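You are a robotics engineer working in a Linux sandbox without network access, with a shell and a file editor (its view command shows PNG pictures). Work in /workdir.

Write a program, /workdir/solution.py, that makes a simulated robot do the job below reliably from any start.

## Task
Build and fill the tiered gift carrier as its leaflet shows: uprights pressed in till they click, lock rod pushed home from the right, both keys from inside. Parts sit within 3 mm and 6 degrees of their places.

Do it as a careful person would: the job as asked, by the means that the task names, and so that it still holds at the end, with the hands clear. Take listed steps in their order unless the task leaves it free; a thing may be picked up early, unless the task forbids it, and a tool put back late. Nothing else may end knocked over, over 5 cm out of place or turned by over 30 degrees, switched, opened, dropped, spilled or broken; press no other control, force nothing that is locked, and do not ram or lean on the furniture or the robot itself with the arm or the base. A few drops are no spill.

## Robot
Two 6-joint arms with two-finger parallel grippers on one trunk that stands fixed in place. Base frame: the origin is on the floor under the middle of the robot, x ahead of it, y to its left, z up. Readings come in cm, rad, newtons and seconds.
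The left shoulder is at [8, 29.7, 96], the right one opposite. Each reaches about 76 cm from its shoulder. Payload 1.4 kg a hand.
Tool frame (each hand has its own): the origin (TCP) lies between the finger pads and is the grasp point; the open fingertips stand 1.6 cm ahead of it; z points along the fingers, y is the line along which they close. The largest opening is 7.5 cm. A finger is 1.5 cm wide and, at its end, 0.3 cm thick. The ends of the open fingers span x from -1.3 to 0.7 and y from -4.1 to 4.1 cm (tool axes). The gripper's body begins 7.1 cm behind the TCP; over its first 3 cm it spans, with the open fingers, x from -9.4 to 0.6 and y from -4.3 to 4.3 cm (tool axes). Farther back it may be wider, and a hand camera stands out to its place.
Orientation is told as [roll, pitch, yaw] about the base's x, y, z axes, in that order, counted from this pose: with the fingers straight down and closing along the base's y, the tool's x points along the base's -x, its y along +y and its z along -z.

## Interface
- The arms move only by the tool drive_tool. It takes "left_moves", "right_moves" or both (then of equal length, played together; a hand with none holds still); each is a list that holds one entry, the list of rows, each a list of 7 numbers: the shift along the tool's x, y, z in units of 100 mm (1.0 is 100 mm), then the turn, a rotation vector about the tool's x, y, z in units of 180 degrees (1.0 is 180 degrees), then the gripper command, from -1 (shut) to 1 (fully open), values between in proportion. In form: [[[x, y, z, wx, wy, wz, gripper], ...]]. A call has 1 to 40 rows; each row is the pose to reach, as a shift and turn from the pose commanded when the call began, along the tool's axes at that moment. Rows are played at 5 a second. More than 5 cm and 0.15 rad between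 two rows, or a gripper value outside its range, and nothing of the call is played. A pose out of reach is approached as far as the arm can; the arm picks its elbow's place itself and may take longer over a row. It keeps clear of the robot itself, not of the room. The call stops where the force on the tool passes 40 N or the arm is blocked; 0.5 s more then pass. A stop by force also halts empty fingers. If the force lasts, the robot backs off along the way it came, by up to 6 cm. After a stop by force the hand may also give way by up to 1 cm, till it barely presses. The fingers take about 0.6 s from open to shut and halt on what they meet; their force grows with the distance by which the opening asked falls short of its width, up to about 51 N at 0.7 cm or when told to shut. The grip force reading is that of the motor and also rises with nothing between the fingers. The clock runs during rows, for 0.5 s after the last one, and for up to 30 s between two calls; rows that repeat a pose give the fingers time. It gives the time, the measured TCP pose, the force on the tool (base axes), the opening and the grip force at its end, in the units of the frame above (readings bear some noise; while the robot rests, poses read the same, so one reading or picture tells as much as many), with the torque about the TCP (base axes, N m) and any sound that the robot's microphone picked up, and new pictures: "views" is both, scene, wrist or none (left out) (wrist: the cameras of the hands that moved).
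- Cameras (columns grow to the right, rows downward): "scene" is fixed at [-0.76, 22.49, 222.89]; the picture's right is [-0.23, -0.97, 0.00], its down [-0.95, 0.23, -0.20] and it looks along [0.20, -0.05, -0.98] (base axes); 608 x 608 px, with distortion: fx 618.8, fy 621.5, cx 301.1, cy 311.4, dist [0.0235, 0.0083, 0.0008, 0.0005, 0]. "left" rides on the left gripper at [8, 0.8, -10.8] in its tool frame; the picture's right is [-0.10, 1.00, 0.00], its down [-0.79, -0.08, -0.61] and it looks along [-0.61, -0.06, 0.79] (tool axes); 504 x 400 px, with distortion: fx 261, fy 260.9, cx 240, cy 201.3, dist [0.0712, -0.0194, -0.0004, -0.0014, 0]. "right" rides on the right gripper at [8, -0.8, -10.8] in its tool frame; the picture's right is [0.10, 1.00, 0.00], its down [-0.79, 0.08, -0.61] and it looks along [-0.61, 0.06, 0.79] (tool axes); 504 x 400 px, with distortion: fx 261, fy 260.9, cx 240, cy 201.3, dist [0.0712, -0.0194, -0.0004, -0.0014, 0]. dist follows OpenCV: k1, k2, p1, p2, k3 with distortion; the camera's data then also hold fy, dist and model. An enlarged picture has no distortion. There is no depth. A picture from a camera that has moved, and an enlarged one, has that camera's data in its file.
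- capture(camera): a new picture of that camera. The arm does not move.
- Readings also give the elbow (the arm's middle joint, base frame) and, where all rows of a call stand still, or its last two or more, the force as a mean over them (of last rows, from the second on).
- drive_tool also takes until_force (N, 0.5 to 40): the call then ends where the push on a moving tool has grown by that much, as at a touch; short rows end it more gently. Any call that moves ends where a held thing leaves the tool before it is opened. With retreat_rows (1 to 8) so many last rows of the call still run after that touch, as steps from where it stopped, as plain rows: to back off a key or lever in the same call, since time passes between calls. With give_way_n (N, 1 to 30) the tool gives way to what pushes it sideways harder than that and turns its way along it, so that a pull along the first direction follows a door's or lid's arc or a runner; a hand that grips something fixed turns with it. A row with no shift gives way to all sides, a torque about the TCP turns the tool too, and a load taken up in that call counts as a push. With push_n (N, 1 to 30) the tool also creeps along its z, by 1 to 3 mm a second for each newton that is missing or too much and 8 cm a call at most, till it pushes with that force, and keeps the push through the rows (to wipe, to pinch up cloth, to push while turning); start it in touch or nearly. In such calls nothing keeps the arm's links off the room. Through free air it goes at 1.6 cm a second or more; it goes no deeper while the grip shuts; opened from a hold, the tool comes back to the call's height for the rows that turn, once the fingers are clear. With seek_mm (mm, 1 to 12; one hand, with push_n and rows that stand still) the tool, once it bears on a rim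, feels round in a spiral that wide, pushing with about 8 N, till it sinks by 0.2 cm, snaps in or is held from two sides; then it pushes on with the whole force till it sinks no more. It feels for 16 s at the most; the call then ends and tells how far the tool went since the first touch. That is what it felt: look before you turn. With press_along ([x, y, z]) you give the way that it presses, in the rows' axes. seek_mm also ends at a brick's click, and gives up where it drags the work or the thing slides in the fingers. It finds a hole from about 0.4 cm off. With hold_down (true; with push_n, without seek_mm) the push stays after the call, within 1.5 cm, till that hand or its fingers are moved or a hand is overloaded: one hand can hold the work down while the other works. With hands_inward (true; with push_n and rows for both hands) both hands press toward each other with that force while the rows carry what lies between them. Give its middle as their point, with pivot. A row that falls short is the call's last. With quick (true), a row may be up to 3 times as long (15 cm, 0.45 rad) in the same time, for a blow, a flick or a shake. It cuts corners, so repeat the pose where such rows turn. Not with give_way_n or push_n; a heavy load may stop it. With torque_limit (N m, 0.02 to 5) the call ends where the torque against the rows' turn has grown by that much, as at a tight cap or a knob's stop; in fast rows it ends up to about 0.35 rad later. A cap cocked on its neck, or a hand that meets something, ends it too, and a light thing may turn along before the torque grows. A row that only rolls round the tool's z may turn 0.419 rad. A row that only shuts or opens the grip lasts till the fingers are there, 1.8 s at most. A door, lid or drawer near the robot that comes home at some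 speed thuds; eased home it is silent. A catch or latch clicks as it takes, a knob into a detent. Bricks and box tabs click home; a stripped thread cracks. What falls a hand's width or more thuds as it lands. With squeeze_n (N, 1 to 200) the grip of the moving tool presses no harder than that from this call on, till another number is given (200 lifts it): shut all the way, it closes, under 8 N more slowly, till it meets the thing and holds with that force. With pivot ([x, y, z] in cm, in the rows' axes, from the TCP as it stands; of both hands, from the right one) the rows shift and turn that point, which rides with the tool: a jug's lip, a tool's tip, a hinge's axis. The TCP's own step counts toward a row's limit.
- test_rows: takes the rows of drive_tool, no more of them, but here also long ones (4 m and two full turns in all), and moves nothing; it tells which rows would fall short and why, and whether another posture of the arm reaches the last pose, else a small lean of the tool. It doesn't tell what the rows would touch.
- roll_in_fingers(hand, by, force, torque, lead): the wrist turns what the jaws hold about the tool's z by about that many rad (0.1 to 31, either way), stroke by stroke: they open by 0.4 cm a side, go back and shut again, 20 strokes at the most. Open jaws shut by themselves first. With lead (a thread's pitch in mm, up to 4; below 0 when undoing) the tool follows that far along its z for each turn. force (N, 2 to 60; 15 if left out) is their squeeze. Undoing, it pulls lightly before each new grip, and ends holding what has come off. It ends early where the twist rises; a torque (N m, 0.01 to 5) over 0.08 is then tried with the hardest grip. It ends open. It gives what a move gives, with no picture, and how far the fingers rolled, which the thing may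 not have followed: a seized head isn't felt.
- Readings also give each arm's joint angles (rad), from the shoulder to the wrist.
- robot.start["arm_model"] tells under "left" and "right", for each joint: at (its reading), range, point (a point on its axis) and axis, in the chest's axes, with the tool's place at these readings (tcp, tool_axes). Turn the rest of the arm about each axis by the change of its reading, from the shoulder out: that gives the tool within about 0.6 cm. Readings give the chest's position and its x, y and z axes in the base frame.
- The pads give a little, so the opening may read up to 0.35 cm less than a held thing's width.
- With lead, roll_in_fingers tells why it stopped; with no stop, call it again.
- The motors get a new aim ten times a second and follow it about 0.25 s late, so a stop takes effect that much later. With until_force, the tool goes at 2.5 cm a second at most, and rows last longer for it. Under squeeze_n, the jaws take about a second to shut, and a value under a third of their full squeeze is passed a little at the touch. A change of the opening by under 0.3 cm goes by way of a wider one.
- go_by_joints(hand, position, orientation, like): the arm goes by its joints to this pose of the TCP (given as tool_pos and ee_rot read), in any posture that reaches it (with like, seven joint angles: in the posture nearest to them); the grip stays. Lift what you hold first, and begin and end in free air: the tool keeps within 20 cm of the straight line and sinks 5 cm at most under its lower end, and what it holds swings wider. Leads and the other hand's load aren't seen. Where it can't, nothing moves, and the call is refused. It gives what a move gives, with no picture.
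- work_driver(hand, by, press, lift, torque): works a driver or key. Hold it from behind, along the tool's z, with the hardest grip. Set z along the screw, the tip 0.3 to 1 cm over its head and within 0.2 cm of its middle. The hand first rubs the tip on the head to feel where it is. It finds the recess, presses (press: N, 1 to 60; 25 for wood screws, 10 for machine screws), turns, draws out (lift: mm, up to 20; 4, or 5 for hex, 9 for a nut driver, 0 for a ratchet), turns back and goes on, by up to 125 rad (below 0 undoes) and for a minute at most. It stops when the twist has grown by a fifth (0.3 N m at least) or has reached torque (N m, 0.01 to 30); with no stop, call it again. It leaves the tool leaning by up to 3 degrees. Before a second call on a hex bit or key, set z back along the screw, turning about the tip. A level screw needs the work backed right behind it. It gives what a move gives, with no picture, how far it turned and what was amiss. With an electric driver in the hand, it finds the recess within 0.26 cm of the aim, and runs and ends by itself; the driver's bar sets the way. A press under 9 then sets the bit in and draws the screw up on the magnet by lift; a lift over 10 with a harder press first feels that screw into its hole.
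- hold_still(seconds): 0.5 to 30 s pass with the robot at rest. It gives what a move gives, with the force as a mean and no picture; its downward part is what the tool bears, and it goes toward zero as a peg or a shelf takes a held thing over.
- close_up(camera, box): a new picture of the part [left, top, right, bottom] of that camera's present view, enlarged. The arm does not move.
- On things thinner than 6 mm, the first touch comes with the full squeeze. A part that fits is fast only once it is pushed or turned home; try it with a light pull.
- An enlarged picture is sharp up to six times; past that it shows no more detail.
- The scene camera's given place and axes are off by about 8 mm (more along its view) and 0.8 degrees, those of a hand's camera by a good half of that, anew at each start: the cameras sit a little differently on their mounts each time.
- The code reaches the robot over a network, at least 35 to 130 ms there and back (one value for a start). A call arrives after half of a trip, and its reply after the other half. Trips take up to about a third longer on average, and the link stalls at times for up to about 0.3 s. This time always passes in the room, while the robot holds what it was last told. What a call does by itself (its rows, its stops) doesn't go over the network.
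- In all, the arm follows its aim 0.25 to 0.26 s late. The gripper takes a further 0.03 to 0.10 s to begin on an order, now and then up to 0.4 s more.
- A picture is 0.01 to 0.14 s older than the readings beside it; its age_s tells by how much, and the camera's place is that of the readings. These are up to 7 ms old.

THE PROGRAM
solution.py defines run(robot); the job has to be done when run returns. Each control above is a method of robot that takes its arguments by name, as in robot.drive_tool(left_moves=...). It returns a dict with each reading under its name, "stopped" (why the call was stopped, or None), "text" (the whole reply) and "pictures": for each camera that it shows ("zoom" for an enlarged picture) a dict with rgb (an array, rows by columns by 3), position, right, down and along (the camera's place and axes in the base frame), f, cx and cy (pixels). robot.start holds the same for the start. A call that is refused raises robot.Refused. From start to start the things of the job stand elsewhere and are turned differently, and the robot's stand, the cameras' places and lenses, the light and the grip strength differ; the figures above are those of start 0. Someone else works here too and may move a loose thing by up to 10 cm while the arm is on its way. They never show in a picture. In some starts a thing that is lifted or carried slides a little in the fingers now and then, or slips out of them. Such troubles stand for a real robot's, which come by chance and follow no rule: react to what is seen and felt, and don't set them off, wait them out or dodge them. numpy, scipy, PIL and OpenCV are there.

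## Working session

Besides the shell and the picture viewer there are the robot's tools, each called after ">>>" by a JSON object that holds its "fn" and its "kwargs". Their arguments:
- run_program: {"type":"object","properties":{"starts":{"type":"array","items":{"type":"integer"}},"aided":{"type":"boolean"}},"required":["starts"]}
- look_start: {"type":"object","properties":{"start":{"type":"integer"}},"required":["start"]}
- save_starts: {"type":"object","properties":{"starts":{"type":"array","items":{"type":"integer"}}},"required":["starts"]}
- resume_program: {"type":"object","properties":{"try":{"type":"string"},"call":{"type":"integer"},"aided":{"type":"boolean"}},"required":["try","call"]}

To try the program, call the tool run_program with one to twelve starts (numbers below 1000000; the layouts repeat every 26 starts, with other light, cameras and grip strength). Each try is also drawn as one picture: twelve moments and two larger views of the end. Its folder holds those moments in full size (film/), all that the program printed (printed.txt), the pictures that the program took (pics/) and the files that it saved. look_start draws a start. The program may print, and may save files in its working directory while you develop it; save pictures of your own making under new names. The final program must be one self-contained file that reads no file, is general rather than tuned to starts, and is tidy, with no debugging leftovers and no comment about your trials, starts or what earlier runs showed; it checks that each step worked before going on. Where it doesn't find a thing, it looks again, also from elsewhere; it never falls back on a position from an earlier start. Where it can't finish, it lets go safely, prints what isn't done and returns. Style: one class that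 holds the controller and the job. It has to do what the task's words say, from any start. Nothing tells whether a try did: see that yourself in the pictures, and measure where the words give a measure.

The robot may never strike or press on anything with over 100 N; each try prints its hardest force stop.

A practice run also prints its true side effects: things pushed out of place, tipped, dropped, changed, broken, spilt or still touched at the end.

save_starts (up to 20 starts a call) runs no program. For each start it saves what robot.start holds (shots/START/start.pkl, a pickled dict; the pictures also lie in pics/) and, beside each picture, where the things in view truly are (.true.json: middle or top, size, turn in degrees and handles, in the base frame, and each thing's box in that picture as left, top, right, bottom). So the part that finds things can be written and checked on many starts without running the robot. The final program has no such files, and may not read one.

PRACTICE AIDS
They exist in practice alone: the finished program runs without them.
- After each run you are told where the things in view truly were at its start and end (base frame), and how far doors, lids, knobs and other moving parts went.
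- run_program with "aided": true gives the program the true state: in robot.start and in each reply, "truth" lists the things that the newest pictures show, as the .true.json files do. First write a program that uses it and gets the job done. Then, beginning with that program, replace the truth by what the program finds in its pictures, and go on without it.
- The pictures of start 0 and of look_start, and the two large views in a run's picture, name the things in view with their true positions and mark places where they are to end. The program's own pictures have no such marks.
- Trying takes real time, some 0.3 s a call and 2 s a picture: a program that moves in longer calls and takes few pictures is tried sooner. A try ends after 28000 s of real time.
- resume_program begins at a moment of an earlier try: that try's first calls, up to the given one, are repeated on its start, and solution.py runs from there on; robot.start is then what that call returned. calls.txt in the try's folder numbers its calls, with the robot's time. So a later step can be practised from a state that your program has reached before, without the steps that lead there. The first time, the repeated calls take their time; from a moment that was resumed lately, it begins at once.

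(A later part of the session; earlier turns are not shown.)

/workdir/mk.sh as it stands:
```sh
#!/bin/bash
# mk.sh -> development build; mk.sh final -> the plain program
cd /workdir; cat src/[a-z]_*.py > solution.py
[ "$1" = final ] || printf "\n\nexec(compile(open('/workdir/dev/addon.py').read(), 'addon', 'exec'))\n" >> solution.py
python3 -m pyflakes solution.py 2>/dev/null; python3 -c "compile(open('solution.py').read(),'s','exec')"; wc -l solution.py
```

```bash
cd /workdir && sed -n 270,440p src/j_job.py; cat dev/conf.py
```

```text
        The command leads by a centimetre at most. Where the hand is held back, it slides about under that light push.
        """
        def way_left():
            return (apply(tool, point) - apply(self.pose_of(hand), point)) @ way

        start = left = least = way_left()
        lead, stalls, searched = 0.0, 0, 0
        while left > slack and stalls < 14 and self.strain(hand) < 2.0:
            stride = min(left, 2.5, 0.35 + start - left) if lead < 0.4 else min(left, 0.35, 1.0 - lead)
            if lead > 0.8 and stalls >= 2 * searched + 2:
                if searched == (min(searches, 1) if left < enough else searches):
                    break
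                self.wiggle(hand, way, 0.45 + 0.14 * searched)
                stride, searched = 0.0, searched + 1
            else:
                self.glide(hand, shifted(tool, -way * (left - stride)), 0.8)
            gain, left = left - way_left(), way_left()
            lead = max(0.0, lead + stride - gain) * (0.6 if gain > 0.25 else 1)
            stalls, searched, least = (0, 0, left) if left < least - 0.25 else (stalls + 1, searched, least)
        if lead > 0.5:
            self.aim_at(hand, shifted(hand.aim, -way * (lead - 0.3)))
        return left < enough

    def nose(self, hand, place, way):
        """The corners of the load that go first, in the tool's frame."""
        hull = hand.load.shape.hull
        depths = hull @ (place[:3, :3].T @ way)
        return apply(inverse(self.pose_of(hand)) @ self.pose_of(hand.load), hull[depths > depths.max() - 0.6])

    def summon(self, hand, nose):
        """Bring the other hand, if it gets there, to where its camera shows how high the load's leading end is."""
        helper, spot = self.other(hand), apply(self.pose_of(hand), nose).mean(0)
        with suppress(Setback):
            self.travel(helper, self.vantage(helper, hand.load, freedom(pose(spot), (0.15, 0.15, 0.4), 0), spot), 6.0)

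    def watch(self, hand, nose):
        """Look at the load and the carrier where they meet: from above, from the hand, and from the other if near."""
        self.check_grip(hand)
        spot, helper = apply(self.pose_of(hand), nose), self.other(hand)
        focus = corners(spot.min(0) - 5, spot.max(0) + 5)
        self.look(self.scene, focus, self.base, (0.7, 0.7, 0), (0, 0, 3))
        above = self.agreement(self.family(self.base))
        self.look(hand.camera, focus, None if hand.guides else hand.load)
        support, shown = above + self.agreement(self.family(self.base))
        if support < 0.45 * shown - 8:
            raise Setback('the carrier has moved')
        if apart(self.pose_of(helper.camera), pose(spot.mean(0)))[0] < 30:
            self.look(helper.camera, focus, hand.load)
        for hole, axis in product(hand.guides, (1, 2)):
            rod, base = self.pose_of(hand.load), self.pose_of(self.base)
            point = apply(rod, X * apply(inverse(rod) @ base, hole)[0])
            miss = (point - apply(base, hole)) @ base[:3, axis]
            if abs(miss) > 1.5:
                raise Setback('it has missed its hole')
            self.pin(hand, point, base[:3, axis], miss)

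    def line_up(self, hand, step, place, way, tolerance):
        """Bring the load to a pose in the base's frame, correcting and looking in turn."""
        heading = self.site(step)[:3, :3] @ way
        for _ in range(4):
            self.ease(hand)
            nose, tool = self.nose(hand, place, way), self.tool_for(hand, self.site(step) @ place)
            if joint_room(hand.arm, self.reading_for(hand, tool)) < 0:
                raise Setback('the arm does not reach')
            free = hand.aim @ inverse(hand.reading)
            there = self.close_in(hand, tool, tolerance, nose.mean(0), heading)
            if not there:
                self.aim_at(hand, shifted(free @ hand.reading, -0.9 * heading), 0.8)
                self.shaken(hand)
            self.watch(hand, nose)
            change = apply(self.tool_for(hand, self.site(step) @ place), nose) - apply(tool, nose)
            if there and np.linalg.norm(change, axis=1).max() < 1.5 * tolerance:
                return

    def snap_in(self, hand, point, clicks, most=30):
        """Press down at a point that rides with the tool, ever harder, till there is another click; then ease off."""
        start, free = hand.reading, hand.aim
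        for _ in range(most // 3):
            if self.clicks == clicks:
                spot = apply(hand.reading, point)
                upright = pose(spot, start[:3, :3]) @ pose(-point)
                lead = joint_angles(hand.arm, hand.aim) + bends(hand.arm, hand.angles, spot, -3 * Z)
                lead += 0.5 * (joint_angles(hand.arm, upright) - joint_angles(hand.arm, hand.reading))
                self.aim_at(hand, chain(hand.arm, lead)[0], 0.6)
        self.aim_at(hand, hand.reading @ inverse(start) @ shifted(free, 0.4 * Z), 1.0)

    def shaken(self, hand):
        """After a touch, the base may have moved on the table, the parts in their places and the load in the jaws."""
        self.loosen(self.base, self.pose_of(self.base), (0.15, 0.15, 0), (0, 0, 0.7))
        for step in self.steps:
            if step.done and step.kind in TIERS:
                self.loosen(step.part, self.pose_of(step.part), (0.03, 0.03, 0), (0, 0, 0.2))
        if hand.load:
            self.loosen(hand.load, self.pose_of(hand), (0.1, 0.02, 0.1), (0.3, 2, 0.3))

    def lag(self, hand, step, goal, nose):
        """How far the load's leading corners are from where the goal has them, in the base's axes."""
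        site = self.site(step)
        return (apply(self.tool_for(hand, site @ goal), nose) - apply(self.pose_of(hand), nose)) @ site[:3, :3]

    def pass_gate(self, hand, step, gate, goal, way, lined_up):
        """Line the load up at a gate and take it on to the next. After a miss, the other hand's camera helps."""
        kind, clicks = hand.load.kind, self.clicks
        for number in range(4):
            try:
                if number:
                    self.summon(hand, self.nose(hand, gate, way))
                if number or not lined_up:
                    self.line_up(hand, step, gate, way, 0.15)
            finally:
                self.park(self.other(hand))
            site, start, nose = self.site(step), hand.aim, self.nose(hand, goal, way)
            tool, pressed = self.tool_for(hand, site @ goal), step.kind == 'upright'
            if step.kind == 'key':
                self.feel(hand, self.pose_of(hand), -Z, 0.6, 0.8)
                self.aim_at(hand, shifted(hand.aim, 0.3 * Z))
                tool[2, 3] = self.pose_of(hand)[2, 3]
            slack = 0.45 if pressed else 0.15
            through = self.advance(hand, tool, site[:3, :3] @ way, nose.mean(0), slack, kind.engaged)
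            if through and pressed:
                self.snap_in(hand, nose.mean(0), clicks)
            self.shaken(hand)
            if through and step.kind in TIERS:
                point = apply(self.pose_of(hand), nose.mean(0))
                self.pin(hand, point, site[:3, 0], -self.lag(hand, step, goal, nose).mean(0)[0])
            if self.clicks > clicks and pressed:
                return
            if through and not pressed:
                self.watch(hand, nose)
                if (self.lag(hand, step, goal, nose) @ way).max() < kind.engaged + 0.15:
                    return
            self.aim_at(hand, start, 0.8)
        raise Setback('it does not go in')

    def insert(self, plan, step):
        """Take the load in through the gates of its path, from outside or from where it already is, and let go."""
        hand, part, path = plan.hand, plan.part, plan.path
        way = np.round(unit(path[-1][:3, 3] - path[-2][:3, 3]))
        if plan.astray:
            gates = [gate for gate in path[1:-2] if self.lag(hand, step, gate, np.zeros(3)) @ way > 0] + path[-2:]
        else:
            self.travel(hand, self.tool_for(hand, self.site(step) @ path[0]))
            self.shaken(hand)
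            self.check_load(hand)
            self.line_up(hand, step, path[0], way, 0.4)
            gates = path[1:]
        try:
            for gate, goal in zip(gates, gates[1:]):
                hand.guides = [hole for hole in step.holes if apply(gate, part.shape.hull)[:, 0].min() < hole[0] - 1]
                aside = np.cross(self.lag(hand, step, gate, self.nose(hand, gate, way)), way)
                self.pass_gate(hand, step, gate, goal, way, gate is not gates[0] and np.abs(aside).max() < 0.15)
        except Setback:
            self.back_out(hand, step, path[0], -way)
            raise
        finally:
            hand.guides = []
        step.seat = min((step.place @ twin for twin in part.kind.twins), key=lambda place: apart(place, path[-1])[1])
        step.part = part
        self.let_go(hand, self.base, self.site(step) @ (path[-1] if step.kind == 'key' else step.seat))

    def back_out(self, hand, step, gate, way):
        """Take the load straight back out as far as a gate; what won't come out is let go where it is."""
        if self.holds(hand):
            heading = self.site(step)[:3, :3] @ way
            with suppress(Setback):
                self.ease(hand)
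                distance = self.lag(hand, step, gate, np.zeros(3)) @ way
                if self.advance(hand, shifted(self.pose_of(hand), distance * heading), heading, slack=0.5, enough=1.2):
                    return
            self.let_go(hand, self.base, self.pose_of(hand.load), 0.4, 4)
WRAP='survey overview scan take choose withdraw let_go set_down put_away advance snap_in line_up insert do park travel recover push_home confirm back_out search_table attempt finish watch examine reach_for drop_off nudge identify foresight search_carrier summon'.split()
STOP=16
def main(c):
    try:
        if c.done<0: c.survey(); c.done=0; c.save('survey')
        if c.done==0: c.bring_forward()
        while c.done<min(STOP,len(c.steps)):
            c.do(c.steps[c.done]); c.done+=1; c.save('s%d'%c.done)
    except Setback as e: _print('Stopped',e)
    c.finish()
    _print('done',c.done)
STOP=14; _line_up=CarrierBuilder.line_up
def _forced(s,hand,step,place,way,tol):
    if tol<0.2 and step.kind in ('rod','bar','lid','upright','round'):
        s.watch(hand,s.nose(hand,place,way)); s.summon(hand,s.nose(hand,place,way))
    return _line_up(s,hand,step,place,way,tol)
CarrierBuilder.line_up=_forced
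```

```bash
cd /workdir && for s in 238 218 233; do L=runs/048_start$s/log.txt; echo == $s; grep -E "^[a-z].*: " $L; n=$(grep -n ">insert rod" $L | head -1 | cut -d: -f1); tail -n +$n $L | grep -E "ERR|summon|>insert|: it" | cut -c1-130 | head -48; done
```

```text
== 238
right upright: something has been moved
right upright: something has been moved
 792 1582.8 1601     >insert rod lock rod
 797 1589.5 1612         ERR rod [0.31 -0.09 0.04] sd [0.09 0.03 0.02] world [-0.28 -0.46 -0.06]
 799 1589.5 1614         ERR rod [0.30 -0.09 0.03] sd [0.08 0.02 0.02] world [-0.28 -0.45 -0.06]
 799 1589.5 1614         >summon right 
 810 1612.1 1633         ERR rod [0.28 -0.11 0.09] sd [0.07 0.02 0.02] world [-0.29 -0.42 -0.01]
 819 1633.3 1652       ERR rod [0.21 -0.04 0.08] sd [0.07 0.02 0.02] world [-0.22 -0.35 -0.02]
 826 1639.0 1662       ERR rod [0.30 0.05 0.09] sd [0.09 0.02 0.02] world [-0.17 -0.43 -0.01]
 828 1639.0 1664         ERR rod [0.30 0.05 0.09] sd [0.08 0.01 0.01] world [-0.17 -0.43 -0.01]
 828 1639.0 1664         >summon right 
 836 1659.5 1686         ERR rod [0.25 0.03 0.01] sd [0.06 0.01 0.01] world [-0.17 -0.38 -0.09]
 845 1681.0 1710       ERR rod [0.24 0.06 0.08] sd [0.08 0.01 0.01] world [-0.15 -0.37 -0.03]
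 853 1688.2 1719       ERR rod [0.24 0.12 -0.04] sd [0.08 0.04 0.04] world [-0.10 -0.37 -0.14]
 858 1691.5 1724       ERR rod [0.26 0.14 0.01] sd [0.07 0.04 0.04] world [-0.08 -0.38 -0.09]
 862 1694.0 1729       ERR rod [0.22 0.13 0.04] sd [0.06 0.03 0.03] world [-0.09 -0.34 -0.07]
 900 1747.0 1778     >insert bar handle bar
 905 1760.4 1797         ERR bar [0.03 0.08 0.07] sd [0.03 0.03 0.02] world [-0.11 -0.12 -0.03]
 907 1760.4 1799         ERR bar [0.03 0.08 0.07] sd [0.02 0.02 0.02] world [-0.11 -0.12 -0.03]
 907 1760.4 1799         >summon right 
 910 1762.7 1801         ERR bar [0.12 0.18 -0.03] sd [0.03 0.02 0.02] world [-0.03 -0.21 -0.13]
 916 1766.8 1809       ERR bar [0.03 0.06 0.09] sd [0.04 0.02 0.02] world [-0.14 -0.11 -0.00]
== 218
right upright: something has been moved
 619  995.9 1170     >insert rod lock rod
 624 1001.9 1180         ERR rod [0.13 -0.54 0.33] sd [0.09 0.04 0.15] world [0.05 -0.73 0.16]
 626 1001.9 1183         ERR rod [0.23 -0.56 0.37] sd [0.08 0.04 0.13] world [0.04 -0.83 0.20]
 626 1001.9 1183         >summon right 
 633 1018.4 1201         ERR rod [0.21 -0.44 0.10] sd [0.06 0.02 0.03] world [0.16 -0.81 -0.08]
 637 1020.0 1205         ERR rod [0.29 -0.57 0.04] sd [0.06 0.02 0.03] world [0.04 -0.89 -0.13]
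 648 1044.0 1231       ERR rod [0.15 -0.48 0.18] sd [0.08 0.02 0.06] world [0.13 -0.75 0.00]
 650 1044.0 1234         ERR rod [0.16 -0.48 0.19] sd [0.07 0.02 0.05] world [0.13 -0.76 0.01]
 650 1044.0 1234         >summon right 
 659 1062.0 1258         ERR rod [0.22 -0.48 0.11] sd [0.05 0.01 0.03] world [0.13 -0.81 -0.08]
 669 1082.4 1286       ERR rod [0.20 -0.33 0.10] sd [0.07 0.03 0.12] world [0.28 -0.78 -0.09]
 674 1085.6 1293       ERR rod [0.16 -0.25 0.01] sd [0.08 0.02 0.06] world [0.36 -0.74 -0.17]
 682 1092.4 1304       ERR rod [0.21 -0.13 -0.08] sd [0.12 0.02 0.09] world [0.48 -0.78 -0.27]
 684 1092.4 1307         ERR rod [0.22 -0.15 0.02] sd [0.12 0.01 0.04] world [0.46 -0.78 -0.17]
 684 1092.4 1307         >summon right 
 690 1106.1 1326         ERR rod [0.24 -0.11 0.04] sd [0.06 0.01 0.03] world [0.51 -0.80 -0.14]
 698 1120.9 1347       ERR rod [0.20 -0.06 -0.02] sd [0.12 0.02 0.06] world [0.56 -0.76 -0.21]
 702 1123.4 1352       ERR rod [0.24 -0.08 -0.00] sd [0.12 0.01 0.05] world [0.54 -0.79 -0.19]
 742 1174.3 1401     >insert bar handle bar
 747 1181.1 1412         ERR bar [0.05 -0.07 0.05] sd [0.06 0.02 0.04] world [0.55 -0.65 -0.12]
 749 1181.1 1414         ERR bar [0.05 -0.07 0.05] sd [0.05 0.02 0.03] world [0.55 -0.65 -0.12]
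 749 1181.1 1414         >summon right 
 752 1183.8 1417         ERR bar [0.01 -0.06 -0.01] sd [0.04 0.02 0.03] world [0.56 -0.61 -0.18]
 773 1222.6 1469       ERR bar [-0.02 0.01 0.09] sd [0.06 0.01 0.03] world [0.55 -0.53 -0.08]
== 233
 584  906.8 1041     >insert rod lock rod
 590  918.7 1060         ERR rod [0.05 0.39 -0.19] sd [0.13 0.05 0.15] world [-0.54 0.42 -0.16]
 593  920.1 1063         ERR rod [0.33 0.36 -0.12] sd [0.09 0.04 0.14] world [-0.53 0.13 -0.10]
 595  920.1 1066         ERR rod [0.34 0.35 -0.11] sd [0.08 0.04 0.14] world [-0.54 0.12 -0.09]
 595  920.1 1066         >summon right 
 602  935.3 1084         ERR rod [0.17 0.30 -0.02] sd [0.12 0.20 0.20] world [-0.62 0.28 -0.00]
 607  938.2 1090         ERR rod [0.23 0.31 0.07] sd [0.06 0.05 0.05] world [-0.60 0.23 0.09]
 611  939.9 1094         ERR rod [0.16 0.38 0.02] sd [0.05 0.05 0.05] world [-0.54 0.31 0.05]
 619  955.9 1111       ERR rod [0.24 0.31 -0.02] sd [0.08 0.03 0.07] world [-0.59 0.21 0.01]
 626  961.5 1120       ERR rod [0.27 0.22 -0.02] sd [0.06 0.03 0.10] world [-0.66 0.18 0.01]
 631  964.9 1127       ERR rod [0.31 0.13 0.13] sd [0.07 0.02 0.05] world [-0.75 0.13 0.15]
 639  972.0 1138       ERR rod [0.26 0.00 -0.05] sd [0.06 0.02 0.03] world [-0.88 0.15 -0.03]
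 641  972.0 1141         ERR rod [0.25 -0.01 -0.04] sd [0.06 0.01 0.02] world [-0.89 0.15 -0.02]
 641  972.0 1141         >summon right 
 649  985.8 1165         ERR rod [0.27 0.04 -0.03] sd [0.05 0.02 0.02] world [-0.84 0.14 -0.00]
 657 1000.3 1191       ERR rod [0.26 -0.03 0.04] sd [0.06 0.02 0.03] world [-0.89 0.15 0.07]
 662 1003.6 1197       ERR rod [0.20 0.00 -0.00] sd [0.05 0.02 0.03] world [-0.92 0.22 0.02]
 703 1066.6 1249     >insert bar handle bar
 708 1074.4 1262         ERR bar [0.03 0.03 -0.01] sd [0.05 0.03 0.05] world [-0.89 0.38 0.02]
 710 1074.4 1264         ERR bar [0.03 0.04 -0.02] sd [0.04 0.02 0.04] world [-0.89 0.38 0.01]
 710 1074.4 1264         >summon left 
 715 1078.9 1269         ERR bar [-0.01 0.08 -0.02] sd [0.04 0.02 0.05] world [-0.86 0.43 0.01]
 722 1084.1 1278       ERR bar [-0.02 0.04 -0.03] sd [0.04 0.02 0.05] world [-0.89 0.44 -0.00]
```

```bash
cd /workdir && cp dev/conf_full.py dev/conf.py && ./mk.sh final && wc -l solution.py && awk 'length>120' solution.py | wc -l && grep -nE "open\(|exec\(|pickle|truth|import " solution.py; python3 -m pyflakes solution.py 2>/dev/null; python3 -c "import ast;ast.parse(open('solution.py').read())" && diff tmp/final_v3.py solution.py | wc -l && cp solution.py tmp/final_v4.py && rm -rf tmp/src_v17 && cp -r src tmp/src_v17; grep -n "print(" solution.py
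```

```text
2325 solution.py
2325 solution.py
0
1:import math
2:from contextlib import suppress
3:from itertools import product
4:from types import SimpleNamespace as Record
6:import cv2
7:import numpy as np
8:from scipy.spatial import ConvexHull
9:from scipy.spatial.transform import Rotation
71
2266:                    print(f'bringing the {part.name} forward: {trouble}')
2294:                print(f'{step.name}: {trouble}')
2318:            print(f'Stopped: {trouble}')
2321:        print('Not done: ' + ', '.join(missing) if missing else 'The carrier is built.')
```

```bash
cd /workdir && grep -n "def park" -A22 src/*.py | cut -d- -f2- | cut -c1-150; grep -n "def vantage" -A24 src/i_plan.py
```

```text
src/g_motion.py:189:    def park(self, hand):
190-        """Swing an arm out to the side, and as far back as it takes to leave the scene camera its view."""
191-        work = np.array(list(product(range(28, 60, 4), range(-32, 33, 4), (75, 88))), float)
192-        eye = np.array(self.robot.start['pictures']['scene']['position'])
193-
194-        def cost(tool):
195-            bodies = self.gripper(tool, 5.0) + self.arm_bodies(hand, joint_angles(hand.arm, tool))
196-            return hidden(eye, work, bodies).mean() - tool[0, 3] / 300
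197-
198-        tool = min((flat(*hand.arm.points[0, :2], height, heading * DEG * hand.side) @ pose(X * reach, DOWN)
199-                    for heading, reach, height in ((90, 25, 100), (115, 25, 100), (130, 32, 96))), key=cost)
200-        if apart(self.pose_of(hand), tool)[0] > 4:
201-            self.travel(hand, tool)
184:    def vantage(self, hand, part, twists, spot=None):
185-        """A pose of the tool, well clear of everything, from which its camera tells these freedoms of a part.
186-
187-        The camera looks at the whole part, or at one spot of it.
188-        """
189-        frame = self.pose_of(part)
190-        middle, distance = (self.middle(part), 17 + part.shape.radius) if spot is None else (spot, 24)
191-        lead = pose(-EYE - distance * unit((-0.45, 0, 1)))
192-        tools = [flat(*middle, heading * DEG) @ pose(rotation=turn(-Y * tilt * DEG) @ DOWN) @ lead
193-                 for heading in range(0, 360, 20) for tilt in (-10, 5, 20, 35)]
194-        tools = [tool for tool in tools if joint_room(hand.arm, tool) > 0.1 and self.keeps_apart(hand, tool)]
195-        if not tools:
196-            raise Setback('no hand gets there')
197-        costs = [[4 * self.blur(hand, tool, part, twists) + 0.5 * apart(tool, self.pose_of(hand))[1]] for tool in tools]
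198-        views = [Record(tool=inverse(frame) @ tool, width=5.0) for tool in tools]
199-        leg = self.make_leg(part, views, [frame], [X, -X, Y, -Y, -Z], np.array(costs), 0.5, 0.0)
200-        return self.best_of(leg, only=hand)[1]
201-
202-    def fence(self):
203-        """The parts as they are laid out tell where there is table; a stand rises just behind them, on either side."""
204-        if self.base.known:
205-            laid_out = [self.base] + [part for part in self.parts if part.credit > 0.75 and part.name != 'key']
206-            points, (x, y, _) = skins(self.bodies(laid_out)), self.middle(self.base)
207-            left, right = (points[side * (points[:, 1] - y - 8) > 0, 0].max(initial=x + 14) + 4 for side in (1, -1))
208-            self.stands = Record(split=y + 8, left=left, right=right, least=0.0)
```

>>> {"fn": "run_program", "kwargs": {"starts": [244,245,246,247,248,249,250,251,252,253,254,255]}}

```text
start 244: the program ran to its end; ended at 1276 s after 854 calls; force stops 0; side effects: none; picture: runs/049_start244/film.png
truly, at the start (base frame, cm): carrier base middle [40.5, -2.6, 75.2], turned -85.0 degrees; round-welled tray middle [38.0, 23.1, 76.2], turned -86.0 degrees; slotted tray middle [42.9, -23.9, 76.2], turned -89.0 degrees; little tea tin middle [41.4, 44.5, 75.3], turned 85.0 degrees; little tea tin middle [38.9, 37.9, 75.3], turned 171.0 degrees; little tea tin middle [27.4, 45.5, 75.3], turned 21.0 degrees; little tea tin middle [51.9, 38.7, 75.3], turned -134.0 degrees; wrapped tea finger middle [34.0, -46.1, 75.1], turned -172.0 degrees; wrapped tea finger middle [33.1, -31.2, 75.1], turned -10.0 degrees; wrapped tea finger middle [50.6, -46.5, 75.1], turned 16.0 degrees; carrier lid middle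 [53.3, 20.4, 75.7], turned -90.0 degrees; lock rod middle [57.1, -31.1, 74.5], turned -96.0 degrees; carrier handle bar middle [56.6, -4.0, 74.6], turned -91.0 degrees; brass handle key middle [23.4, -33.9, 74.8], turned -142.0 degrees; brass handle key middle [25.0, -38.8, 74.8], turned -8.0 degrees; carrier upright middle [27.2, 7.6, 74.6], turned -90.0 degrees
truly, at the end (base frame, cm): carrier base middle [40.5, -2.5, 75.2], turned -84.0 degrees; round-welled tray middle [40.6, -2.5, 78.1], turned -84.0 degrees; slotted tray middle [40.6, -2.5, 82.0], turned 96.0 degrees; little tea tin middle [42.8, 1.3, 78.1], turned 91.0 degrees; little tea tin middle [43.6, -5.7, 78.1], turned 105.0 degrees; little tea tin middle [37.6, 0.7, 78.1], turned -68.0 degrees; little tea tin middle [38.4, -6.2, 78.1], turned -145.0 degrees; carrier lid middle [40.6, -2.5, 85.3], turned -83.0 degrees; lock rod middle [40.6, -3.1, 85.8], turned -83.0 degrees; carrier handle bar middle [40.5, -2.5, 91.2], turned -84.0 degrees; brass handle key middle [41.5, -11.0, 92.6], turned -84.0 degrees; brass handle key middle [39.7, 5.9, 92.6], turned 95.0 degrees; carrier upright middle [39.6, 6.1, 84.0], turned -83.0 degrees; carrier upright middle [41.4, -11.1, 84.0], turned 96.0 degrees
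left upright: something has been moved
The carrier is built.

start 245: the program ran to its end; ended at 1272 s after 789 calls; force stops 0; side effects: none; picture: runs/049_start245/film.png
truly, at the start (base frame, cm): carrier base middle [39.1, -4.9, 75.2], turned -86.0 degrees; round-welled tray middle [38.8, 17.9, 76.2], turned -87.0 degrees; slotted tray middle [45.6, -29.9, 76.2], turned -93.0 degrees; little tea tin middle [34.7, 46.5, 75.3], turned 105.0 degrees; little tea tin middle [49.0, 43.2, 75.3], turned -115.0 degrees; little tea tin middle [26.2, 27.0, 75.3], turned -9.0 degrees; little tea tin middle [40.1, 33.8, 75.3], turned 101.0 degrees; wrapped tea finger middle [31.0, -33.8, 75.1], turned 137.0 degrees; wrapped tea finger middle [33.8, -51.6, 75.1], turned 94.0 degrees; wrapped tea finger middle [44.8, -50.2, 75.1], turned -30.0 degrees; carrier lid middle [53.4, 20.4, 75.7], turned -89.0 degrees; lock rod middle [55.9, -25.4, 74.5], turned -86.0 degrees; carrier handle bar middle [56.2, -0.9, 74.6], turned -85.0 degrees; brass handle key middle [34.3, -23.0, 74.8], turned -148.0 degrees; brass handle key middle [30.4, -43.2, 74.8], turned 151.0 degrees; carrier upright middle [25.1, 8.7, 74.6], turned -96.0 degrees
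truly, at the end (base frame, cm): carrier base middle [39.1, -4.9, 75.2], turned -86.0 degrees; round-welled tray middle [39.0, -4.8, 78.1], turned -86.0 degrees; slotted tray middle [39.1, -4.8, 82.0], turned -86.0 degrees; little tea tin middle [36.6, -8.5, 78.1], turned -174.0 degrees; little tea tin middle [41.8, -8.2, 78.1], turned -139.0 degrees; little tea tin middle [36.3, -1.5, 78.1], turned -5.0 degrees; little tea tin middle [41.5, -1.1, 78.1], turned 50.0 degrees; carrier lid middle [39.1, -4.8, 85.3], turned -86.0 degrees; lock rod middle [39.0, -5.5, 85.8], turned -86.0 degrees; carrier handle bar middle [39.1, -4.9, 91.2], turned -86.0 degrees; brass handle key middle [39.7, -13.4, 92.6], turned -85.0 degrees; brass handle key middle [38.4, 3.6, 92.6], turned 91.0 degrees; carrier upright middle [39.7, -13.5, 84.0], turned 94.0 degrees; carrier upright middle [38.4, 3.8, 84.0], turned 94.0 degrees
The carrier is built.

start 246: the program ran to its end; ended at 1270 s after 862 calls; force stops 0; side effects: none; picture: runs/049_start246/film.png
truly, at the start (base frame, cm): carrier base middle [43.3, 8.7, 75.2], turned -84.0 degrees; round-welled tray middle [42.8, 31.1, 76.2], turned -86.0 degrees; slotted tray middle [47.4, -14.5, 76.2], turned 174.0 degrees; little tea tin middle [48.1, 44.2, 75.3], turned -113.0 degrees; little tea tin middle [39.9, 56.4, 75.3], turned -3.0 degrees; little tea tin middle [56.1, 44.3, 75.3], turned -120.0 degrees; little tea tin middle [50.2, 57.0, 75.3], turned 136.0 degrees; wrapped tea finger middle [44.8, -30.5, 75.1], turned 99.0 degrees; wrapped tea finger middle [60.2, -35.9, 75.1], turned -146.0 degrees; wrapped tea finger middle [46.9, -41.1, 75.1], turned -46.0 degrees; carrier lid middle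 [58.7, 29.1, 75.7], turned -90.0 degrees; lock rod middle [58.8, -18.5, 74.5], turned -91.0 degrees; carrier handle bar middle [59.3, 8.6, 74.6], turned -86.0 degrees; brass handle key middle [32.3, -19.4, 74.8], turned -154.0 degrees; brass handle key middle [39.0, -36.8, 74.8], turned 166.0 degrees; carrier upright middle [31.6, 22.6, 74.6], turned -87.0 degrees
truly, at the end (base frame, cm): carrier base middle [43.3, 8.5, 75.2], turned -83.0 degrees; round-welled tray middle [43.3, 8.5, 78.1], turned -83.0 degrees; slotted tray middle [43.3, 8.5, 82.0], turned -83.0 degrees; little tea tin middle [45.5, 12.4, 78.1], turned 4.0 degrees; little tea tin middle [40.4, 11.7, 78.1], turned -39.0 degrees; little tea tin middle [41.2, 4.7, 78.1], turned 107.0 degrees; carrier lid middle [43.3, 8.5, 85.3], turned -83.0 degrees; lock rod middle [43.4, 7.9, 85.8], turned -83.0 degrees; carrier handle bar middle [43.3, 8.5, 91.2], turned -84.0 degrees; brass handle key middle [44.3, 0.0, 92.6], turned -84.0 degrees; brass handle key middle [42.4, 17.0, 92.6], turned 97.0 degrees; carrier upright middle [44.3, -0.1, 84.0], turned 97.0 degrees; carrier upright middle [42.3, 17.1, 84.0], turned 97.0 degrees
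back right tin: stopped in row 4 (left hand): the held thing left the tool; the commanded pose is now the measured one
The carrier is built.

start 247: the program ran to its end; ended at 1486 s after 985 calls; force stops 0; side effects: none; picture: runs/049_start247/film.png
truly, at the start (base frame, cm): carrier base middle [48.3, 4.1, 75.2], turned -95.0 degrees; round-welled tray middle [48.2, 25.5, 76.2], turned -91.0 degrees; slotted tray middle [48.0, -18.1, 76.2], turned -95.0 degrees; little tea tin middle [46.1, 37.6, 75.3], turned -1.0 degrees; little tea tin middle [56.0, 50.2, 75.3], turned 59.0 degrees; little tea tin middle [53.8, 42.2, 75.3], turned 39.0 degrees; little tea tin middle [38.9, 43.5, 75.3], turned -130.0 degrees; wrapped tea finger middle [54.1, -48.4, 75.1], turned -87.0 degrees; wrapped tea finger middle [48.8, -37.6, 75.1], turned 103.0 degrees; wrapped tea finger middle [37.9, -40.2, 75.1], turned -111.0 degrees; carrier lid middle [63.1, 28.2, 75.7], turned -89.0 degrees; lock rod middle [66.0, -16.1, 74.5], turned -84.0 degrees; carrier handle bar middle [62.8, 7.8, 74.6], turned 96.0 degrees; brass handle key middle [33.4, -29.1, 74.8], turned -82.0 degrees; brass handle key middle [46.7, -31.7, 74.8], turned -108.0 degrees; carrier upright middle [35.5, 13.2, 74.6], turned -87.0 degrees
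truly, at the end (base frame, cm): carrier base middle [48.2, 4.1, 75.2], turned -96.0 degrees; round-welled tray middle [48.2, 4.2, 78.1], turned -96.0 degrees; slotted tray middle [48.2, 4.1, 82.0], turned -96.0 degrees; little tea tin middle [45.3, 0.9, 78.1], turned -2.0 degrees; little tea tin middle [46.0, 8.0, 78.1], turned 25.0 degrees; little tea tin middle [51.3, 7.4, 78.1], turned -178.0 degrees; carrier lid middle [48.2, 4.1, 85.3], turned -96.0 degrees; lock rod middle [48.1, 3.5, 85.8], turned -95.0 degrees; carrier handle bar middle [48.2, 4.1, 91.2], turned 84.0 degrees; brass handle key middle [49.1, 12.6, 92.6], turned 82.0 degrees; brass handle key middle [47.4, -4.4, 92.6], turned -95.0 degrees; carrier upright middle [47.3, -4.5, 84.0], turned 85.0 degrees; carrier upright middle [49.1, 12.8, 84.0], turned 85.0 degrees
handle bar: stopped in row 14 (left hand): the held thing left the tool; the commanded pose is now the measured one
The carrier is built.

start 248: the program ran to its end; ended at 1317 s after 885 calls; force stops 0; side effects: none; picture: runs/049_start248/film.png
truly, at the start (base frame, cm): carrier base middle [41.2, 5.0, 75.2], turned -92.0 degrees; round-welled tray middle [37.3, 29.7, 76.2], turned -94.0 degrees; slotted tray middle [40.4, -15.8, 76.2], turned -91.0 degrees; little tea tin middle [28.1, 43.8, 75.3], turned -117.0 degrees; little tea tin middle [41.5, 47.0, 75.3], turned 73.0 degrees; little tea tin middle [53.4, 50.6, 75.3], turned -75.0 degrees; little tea tin middle [53.7, 42.4, 75.3], turned -102.0 degrees; wrapped tea finger middle [34.5, -45.6, 75.1], turned 109.0 degrees; wrapped tea finger middle [50.4, -19.2, 75.1], turned -177.0 degrees; wrapped tea finger middle [50.0, -45.8, 75.1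], turned -44.0 degrees; carrier lid middle [52.1, 27.4, 75.7], turned -89.0 degrees; lock rod middle [54.7, -23.9, 74.5], turned -88.0 degrees; carrier handle bar middle [55.2, 3.2, 74.6], turned -84.0 degrees; brass handle key middle [25.7, -25.8, 74.8], turned -110.0 degrees; brass handle key middle [46.2, -33.3, 74.8], turned -24.0 degrees; carrier upright middle [25.5, 16.1, 74.6], turned -88.0 degrees
truly, at the end (base frame, cm): carrier base middle [41.2, 5.3, 75.2], turned -91.0 degrees; round-welled tray middle [41.2, 5.4, 78.1], turned 89.0 degrees; slotted tray middle [41.2, 5.3, 82.0], turned -91.0 degrees; little tea tin middle [43.9, 8.9, 78.1], turned 129.0 degrees; little tea tin middle [43.7, 1.7, 78.1], turned 26.0 degrees; little tea tin middle [38.6, 9.0, 78.1], turned -107.0 degrees; little tea tin middle [38.5, 1.9, 78.1], turned -113.0 degrees; wrapped tea finger middle [41.3, 5.3, 81.8], turned 89.0 degrees; carrier lid middle [41.2, 5.3, 85.3], turned -91.0 degrees; lock rod middle [41.2, 4.7, 85.8], turned -91.0 degrees; carrier handle bar middle [41.2, 5.3, 91.2], turned -91.0 degrees; brass handle key middle [41.0, -3.2, 92.6], turned -91.0 degrees; brass handle key middle [41.3, 13.9, 92.6], turned 88.0 degrees; carrier upright middle [41.4, 14.0, 84.0], turned -92.0 degrees; carrier upright middle [41.0, -3.4, 84.0], turned 88.0 degrees
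round-welled tray: it has slipped from the jaws
middle tea finger: stopped in row 19 (right hand): the held thing left the tool; the commanded pose is now the measured one
The carrier is built.

start 249: the program ran to its end; ended at 1249 s after 841 calls; force stops 0; side effects: none; picture: runs/049_start249/film.png
truly, at the start (base frame, cm): carrier base middle [39.7, 3.1, 75.2], turned -81.0 degrees; round-welled tray middle [38.0, 25.5, 76.2], turned -90.0 degrees; slotted tray middle [36.9, -18.4, 76.2], turned -91.0 degrees; little tea tin middle [51.5, 42.3, 75.3], turned 174.0 degrees; little tea tin middle [32.4, 48.1, 75.3], turned -77.0 degrees; little tea tin middle [41.9, 38.6, 75.3], turned -24.0 degrees; little tea tin middle [54.0, 50.6, 75.3], turned 32.0 degrees; wrapped tea finger middle [48.4, -40.5, 75.1], turned -131.0 degrees; wrapped tea finger middle [46.4, -23.5, 75.1], turned -175.0 degrees; carrier lid middle [53.3, 26.0, 75.7], turned -95.0 degrees; lock rod middle [57.6, -14.5, 74.5], turned -90.0 degrees; carrier handle bar middle [52.5, 5.2, 74.6], turned -93.0 degrees; brass handle key middle [27.1, -33.5, 74.8], turned 121.0 degrees; brass handle key middle [26.2, -26.8, 74.8], turned 121.0 degrees; carrier upright middle [25.5, 12.3, 74.6], turned -91.0 degrees; carrier upright middle [25.3, -12.7, 74.6], turned -90.0 degrees
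truly, at the end (base frame, cm): carrier base middle [39.7, 3.1, 75.2], turned -81.0 degrees; round-welled tray middle [39.7, 3.1, 78.1], turned -81.0 degrees; slotted tray middle [39.8, 3.1, 82.0], turned -81.0 degrees; little tea tin middle [41.8, 7.0, 78.1], turned 131.0 degrees; little tea tin middle [36.6, 6.2, 78.1], turned -83.0 degrees; little tea tin middle [42.8, 0.0, 78.1], turned -85.0 degrees; little tea tin middle [37.7, -0.8, 78.1], turned 19.0 degrees; carrier lid middle [39.8, 3.1, 85.3], turned -81.0 degrees; lock rod middle [39.8, 2.5, 85.8], turned -81.0 degrees; carrier handle bar middle [39.7, 3.1, 91.2], turned -81.0 degrees; brass handle key middle [38.5, 11.6, 92.6], turned 100.0 degrees; brass handle key middle [41.1, -5.3, 92.6], turned -81.0 degrees; carrier upright middle [38.4, 11.7, 84.0], turned -80.0 degrees; carrier upright middle [41.1, -5.5, 84.0], turned 99.0 degrees
The carrier is built.

start 250: the program ran to its end; ended at 1402 s after 877 calls; force stops 0; side effects: none; picture: runs/049_start250/film.png
truly, at the start (base frame, cm): carrier base middle [38.9, 5.9, 75.2], turned -89.0 degrees; round-welled tray middle [38.7, 34.4, 76.2], turned -92.0 degrees; slotted tray middle [38.0, -14.5, 76.2], turned -90.0 degrees; little tea tin middle [48.4, 53.9, 75.3], turned 104.0 degrees; little tea tin middle [26.1, 41.7, 75.3], turned -13.0 degrees; little tea tin middle [58.9, 50.5, 75.3], turned -71.0 degrees; little tea tin middle [40.1, 50.0, 75.3], turned -138.0 degrees; wrapped tea finger middle [47.9, -37.8, 75.1], turned -89.0 degrees; wrapped tea finger middle [44.3, -26.0, 75.1], turned 92.0 degrees; wrapped tea finger middle [29.5, -31.2, 75.1], turned 73.0 degrees; carrier lid middle [54.9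, 30.3, 75.7], turned -89.0 degrees; lock rod middle [53.5, -19.7, 74.5], turned -94.0 degrees; carrier handle bar middle [51.3, 8.1, 74.6], turned -86.0 degrees; brass handle key middle [23.7, -14.9, 74.8], turned -82.0 degrees; brass handle key middle [25.5, -21.8, 74.8], turned 109.0 degrees; carrier upright middle [26.6, 21.3, 74.6], turned -90.0 degrees
truly, at the end (base frame, cm): carrier base middle [38.9, 5.9, 75.2], turned -90.0 degrees; round-welled tray middle [38.9, 5.9, 78.1], turned 90.0 degrees; slotted tray middle [38.9, 5.9, 82.0], turned -90.0 degrees; little tea tin middle [36.4, 2.4, 78.1], turned 91.0 degrees; little tea tin middle [41.5, 2.4, 78.1], turned -66.0 degrees; little tea tin middle [36.4, 9.4, 78.1], turned -76.0 degrees; little tea tin middle [41.6, 9.4, 78.1], turned 146.0 degrees; carrier lid middle [39.0, 5.9, 85.3], turned -90.0 degrees; lock rod middle [38.9, 5.3, 85.8], turned -89.0 degrees; carrier handle bar middle [38.9, 5.9, 91.2], turned -90.0 degrees; brass handle key middle [38.9, -2.6, 92.6], turned -90.0 degrees; brass handle key middle [38.9, 14.4, 92.6], turned 89.0 degrees; carrier upright middle [38.9, 14.6, 84.0], turned -88.0 degrees; carrier upright middle [39.0, -2.8, 84.0], turned 90.0 degrees
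The carrier is built.

start 251: the program ran to its end; ended at 1405 s after 904 calls; force stops 0; side effects: none; picture: runs/049_start251/film.png
truly, at the start (base frame, cm): carrier base middle [48.9, -2.8, 75.2], turned -91.0 degrees; round-welled tray middle [48.5, 20.6, 76.2], turned -96.0 degrees; slotted tray middle [51.0, -24.6, 76.2], turned -91.0 degrees; little tea tin middle [47.8, 34.7, 75.3], turned 20.0 degrees; little tea tin middle [66.5, 32.4, 75.3], turned -4.0 degrees; little tea tin middle [59.6, 37.3, 75.3], turned -94.0 degrees; little tea tin middle [39.1, 44.0, 75.3], turned 27.0 degrees; wrapped tea finger middle [38.6, -36.4, 75.1], turned 128.0 degrees; wrapped tea finger middle [48.8, -48.4, 75.1], turned -54.0 degrees; wrapped tea finger middle [61.8, -47.4, 75.1], turned -120.0 degrees; carrier lid middle [63.0, 20.5, 75.7], turned -90.0 degrees; lock rod middle [64.6, -29.7, 74.5], turned -99.0 degrees; carrier handle bar middle [64.7, -1.5, 74.6], turned -83.0 degrees; brass handle key middle [49.6, -41.0, 74.8], turned 23.0 degrees; brass handle key middle [46.7, -36.6, 74.8], turned -37.0 degrees; carrier upright middle [34.8, 6.7, 74.6], turned -92.0 degrees
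truly, at the end (base frame, cm): carrier base middle [49.0, -2.8, 75.2], turned -91.0 degrees; round-welled tray middle [49.0, -2.8, 78.1], turned -91.0 degrees; slotted tray middle [49.0, -2.8, 82.0], turned -91.0 degrees; little tea tin middle [51.8, 0.7, 78.1], turned 26.0 degrees; little tea tin middle [51.5, -6.4, 78.1], turned -121.0 degrees; little tea tin middle [46.3, -6.3, 78.1], turned -40.0 degrees; carrier lid middle [49.0, -2.8, 85.3], turned -92.0 degrees; lock rod middle [49.0, -3.4, 85.8], turned -91.0 degrees; carrier handle bar middle [48.9, -2.8, 91.2], turned -91.0 degrees; brass handle key middle [49.2, 5.7, 92.6], turned 86.0 degrees; brass handle key middle [48.9, -11.4, 92.6], turned -91.0 degrees; carrier upright middle [48.8, -11.5, 84.0], turned 89.0 degrees; carrier upright middle [49.2, 5.9, 84.0], turned 90.0 degrees
right tea finger: it does not sit in its place
The carrier is built.

start 252: the program ran to its end; ended at 1467 s after 1003 calls; force stops 0; side effects: none; picture: runs/049_start252/film.png
truly, at the start (base frame, cm): carrier base middle [39.1, 8.8, 75.2], turned -89.0 degrees; round-welled tray middle [38.0, 32.2, 76.2], turned -90.0 degrees; slotted tray middle [43.8, -14.9, 76.2], turned -71.0 degrees; little tea tin middle [26.9, 32.5, 75.3], turned 72.0 degrees; little tea tin middle [41.2, 50.6, 75.3], turned 149.0 degrees; little tea tin middle [48.7, 47.3, 75.3], turned 170.0 degrees; little tea tin middle [31.7, 44.7, 75.3], turned -24.0 degrees; wrapped tea finger middle [28.0, -36.0, 75.1], turned 77.0 degrees; wrapped tea finger middle [56.1, -35.4, 75.1], turned -168.0 degrees; wrapped tea finger middle [39.6, -40.5, 75.1], turned 152.0 degrees; carrier lid middle [52.7, 31.5, 75.7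], turned -93.0 degrees; lock rod middle [57.3, -13.3, 74.5], turned -87.0 degrees; carrier handle bar middle [55.6, 10.1, 74.6], turned -89.0 degrees; brass handle key middle [26.5, -24.5, 74.8], turned -117.0 degrees; brass handle key middle [42.6, -28.1, 74.8], turned -40.0 degrees; carrier upright middle [26.0, 17.3, 74.6], turned -94.0 degrees
truly, at the end (base frame, cm): carrier base middle [39.0, 8.9, 75.2], turned -89.0 degrees; round-welled tray middle [39.1, 8.9, 78.1], turned 91.0 degrees; slotted tray middle [39.1, 8.9, 82.0], turned -90.0 degrees; little tea tin middle [41.7, 12.5, 78.1], turned -32.0 degrees; little tea tin middle [41.7, 5.4, 78.1], turned 105.0 degrees; little tea tin middle [36.4, 12.4, 78.1], turned 145.0 degrees; little tea tin middle [36.5, 5.3, 78.1], turned 69.0 degrees; wrapped tea finger middle [39.0, 9.0, 81.8], turned -90.0 degrees; carrier lid middle [39.1, 8.9, 85.3], turned -90.0 degrees; lock rod middle [39.0, 8.3, 85.8], turned -89.0 degrees; carrier handle bar middle [39.0, 8.9, 91.2], turned -90.0 degrees; brass handle key middle [39.2, 0.3, 92.6], turned -89.0 degrees; brass handle key middle [38.9, 17.4, 92.6], turned 93.0 degrees; carrier upright middle [38.9, 17.6, 84.0], turned -91.0 degrees; carrier upright middle [39.1, 0.2, 84.0], turned 91.0 degrees
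middle tea finger: it does not sit in its place
The carrier is built.

start 253: the program ran to its end; ended at 1200 s after 806 calls; force stops 0; side effects: none; picture: runs/049_start253/film.png
truly, at the start (base frame, cm): carrier base middle [44.0, 9.2, 75.2], turned -83.0 degrees; round-welled tray middle [43.0, 30.5, 76.2], turned -90.0 degrees; slotted tray middle [44.4, -13.7, 76.2], turned 3.0 degrees; little tea tin middle [46.8, 44.5, 75.3], turned -167.0 degrees; little tea tin middle [36.5, 47.2, 75.3], turned -145.0 degrees; little tea tin middle [52.1, 51.7, 75.3], turned 49.0 degrees; little tea tin middle [61.3, 50.6, 75.3], turned 165.0 degrees; wrapped tea finger middle [42.4, -34.3, 75.1], turned 0.0 degrees; wrapped tea finger middle [56.6, -38.9, 75.1], turned -67.0 degrees; wrapped tea finger middle [52.6, -26.4, 75.1], turned 88.0 degrees; carrier lid middle [59.2, 33.0, 75.7], turned -95.0 degrees; lock rod middle [61.4, -17.5, 74.5], turned -93.0 degrees; carrier handle bar middle [59.4, 7.6, 74.6], turned -82.0 degrees; brass handle key middle [34.7, -25.4, 74.8], turned 42.0 degrees; brass handle key middle [42.7, -24.8, 74.8], turned 160.0 degrees; carrier upright middle [31.2, 19.2, 74.6], turned -83.0 degrees
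truly, at the end (base frame, cm): carrier base middle [43.9, 9.2, 75.2], turned -82.0 degrees; round-welled tray middle [43.9, 9.2, 78.1], turned 98.0 degrees; slotted tray middle [43.9, 9.2, 82.0], turned 98.0 degrees; little tea tin middle [46.0, 13.0, 78.1], turned 132.0 degrees; little tea tin middle [47.0, 6.0, 78.1], turned 124.0 degrees; little tea tin middle [40.9, 12.3, 78.1], turned 30.0 degrees; carrier lid middle [44.0, 9.1, 85.3], turned -82.0 degrees; lock rod middle [43.9, 8.6, 85.8], turned -82.0 degrees; carrier handle bar middle [43.9, 9.2, 91.2], turned -82.0 degrees; brass handle key middle [42.7, 17.6, 92.6], turned 98.0 degrees; brass handle key middle [45.1, 0.7, 92.6], turned -82.0 degrees; carrier upright middle [42.7, 17.8, 84.0], turned -82.0 degrees; carrier upright middle [45.1, 0.6, 84.0], turned 97.0 degrees
The carrier is built.

start 254: the program ran to its end; ended at 1536 s after 929 calls; force stops 0; side effects: none; picture: runs/049_start254/film.png
truly, at the start (base frame, cm): carrier base middle [41.0, -3.3, 75.2], turned -94.0 degrees; round-welled tray middle [37.2, 23.7, 76.2], turned -93.0 degrees; slotted tray middle [39.8, -25.0, 76.2], turned -91.0 degrees; little tea tin middle [49.8, 34.3, 75.3], turned -11.0 degrees; little tea tin middle [27.0, 44.3, 75.3], turned -51.0 degrees; little tea tin middle [45.2, 45.4, 75.3], turned -106.0 degrees; little tea tin middle [40.3, 38.1, 75.3], turned -120.0 degrees; wrapped tea finger middle [39.0, -38.9, 75.1], turned -95.0 degrees; wrapped tea finger middle [42.7, -46.8, 75.1], turned 155.0 degrees; carrier lid middle [52.6, 21.1, 75.7], turned -90.0 degrees; lock rod middle [52.5, -32.0, 74.5], turned -73.0 degrees; carrier handle bar middle [54.4, -2.0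, 74.6], turned -94.0 degrees; brass handle key middle [25.4, -29.3, 74.8], turned -84.0 degrees; brass handle key middle [25.1, -34.1, 74.8], turned -30.0 degrees; carrier upright middle [26.9, 12.1, 74.6], turned -94.0 degrees; carrier upright middle [28.6, -13.7, 74.6], turned -89.0 degrees
truly, at the end (base frame, cm): carrier base middle [41.0, -3.3, 75.2], turned -94.0 degrees; round-welled tray middle [41.0, -3.2, 78.1], turned -94.0 degrees; slotted tray middle [41.0, -3.3, 82.0], turned -93.0 degrees; little tea tin middle [38.3, -6.6, 78.1], turned -10.0 degrees; little tea tin middle [43.5, -6.9, 78.1], turned -154.0 degrees; little tea tin middle [43.8, 0.1, 78.1], turned 165.0 degrees; carrier lid middle [41.0, -3.3, 85.3], turned -93.0 degrees; lock rod middle [41.0, -3.9, 85.8], turned -93.0 degrees; carrier handle bar middle [41.0, -3.2, 91.2], turned -94.0 degrees; brass handle key middle [41.6, 5.3, 92.6], turned 86.0 degrees; brass handle key middle [40.5, -11.8, 92.6], turned -93.0 degrees; carrier upright middle [41.6, 5.4, 84.0], turned -93.0 degrees; carrier upright middle [40.5, -11.9, 84.0], turned 86.0 degrees; long top board middle [30.0, 81.0, 74.6], turned -90.0 degrees
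right upright: something has been moved
left key: the arm does not reach
The carrier is built.

start 255: the program ran to its end; ended at 343 s after 220 calls; force stops 0; side effects: none; picture: runs/049_start255/film.png
truly, at the start (base frame, cm): carrier base middle [55.0, 8.5, 75.2], turned -87.0 degrees; round-welled tray middle [53.5, 31.0, 76.2], turned -87.0 degrees; slotted tray middle [54.8, -14.5, 76.2], turned 116.0 degrees; little tea tin middle [42.8, 32.4, 75.3], turned -12.0 degrees; little tea tin middle [41.5, 40.5, 75.3], turned 139.0 degrees; little tea tin middle [41.6, 50.3, 75.3], turned 14.0 degrees; little tea tin middle [70.4, 54.0, 75.3], turned 175.0 degrees; wrapped tea finger middle [49.1, -29.4, 75.1], turned -108.0 degrees; wrapped tea finger middle [44.5, -38.6, 75.1], turned -45.0 degrees; wrapped tea finger middle [60.2, -37.0, 75.1], turned 172.0 degrees; carrier lid middle [68.4, 31.4, 75.7], turned -93.0 degrees; lock rod middle [68.5, -13.3, 74.5], turned -88.0 degrees; carrier handle bar middle [68.1, 10.2, 74.6], turned -81.0 degrees; brass handle key middle [40.8, -19.8, 74.8], turned 87.0 degrees; brass handle key middle [40.2, -28.9, 74.8], turned -64.0 degrees; carrier upright middle [42.0, 16.7, 74.6], turned -91.0 degrees
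truly, at the end (base frame, cm): carrier base middle [55.0, 8.5, 75.2], turned -87.0 degrees; round-welled tray middle [58.0, 8.6, 83.3], turned -107.0 degrees; slotted tray middle [54.8, -14.5, 76.2], turned 116.0 degrees; little tea tin middle [42.8, 32.4, 75.3], turned -12.0 degrees; little tea tin middle [41.5, 40.5, 75.3], turned 139.0 degrees; little tea tin middle [41.6, 50.3, 75.3], turned 14.0 degrees; little tea tin middle [70.4, 54.0, 75.3], turned 175.0 degrees; wrapped tea finger middle [49.1, -29.4, 75.1], turned -108.0 degrees; wrapped tea finger middle [44.5, -38.6, 75.1], turned -45.0 degrees; wrapped tea finger middle [60.2, -37.0, 75.1], turned 172.0 degrees; carrier lid middle [68.4, 31.4, 75.7], turned -93.0 degrees; lock rod middle [68.5, -13.3, 74.5], turned -88.0 degrees; carrier handle bar middle [69.2, 9.0, 74.6], turned -86.0 degrees; brass handle key middle [40.8, -19.8, 74.8], turned 87.0 degrees; brass handle key middle [40.2, -28.9, 74.8], turned -64.0 degrees; carrier upright middle [54.5, 17.2, 84.0], turned -87.0 degrees
bringing the bar forward: the jaws have not closed on it as they should
round-welled tray: the arm does not reach
round-welled tray: there is no free spot on the table
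round-welled tray: there is no free spot on the table
round-welled tray: there is no free spot on the table
round-welled tray: there is no free spot on the table
round-welled tray: there is no free spot on the table
round-welled tray: there is no free spot on the table
round-welled tray: there is no free spot on the table
round-welled tray: there is no free spot on the table
round-welled tray: there is no free spot on the table
round-welled tray: there is no free spot on the table
round-welled tray: there is no free spot on the table
Stopped: the round-welled tray could not be fitted
Not done: round-welled tray, back left tin, back right tin, front left tin, front right tin, slotted tray, left tea finger, right tea finger, middle tea finger, lid, lock rod, handle bar, left key, right key
```

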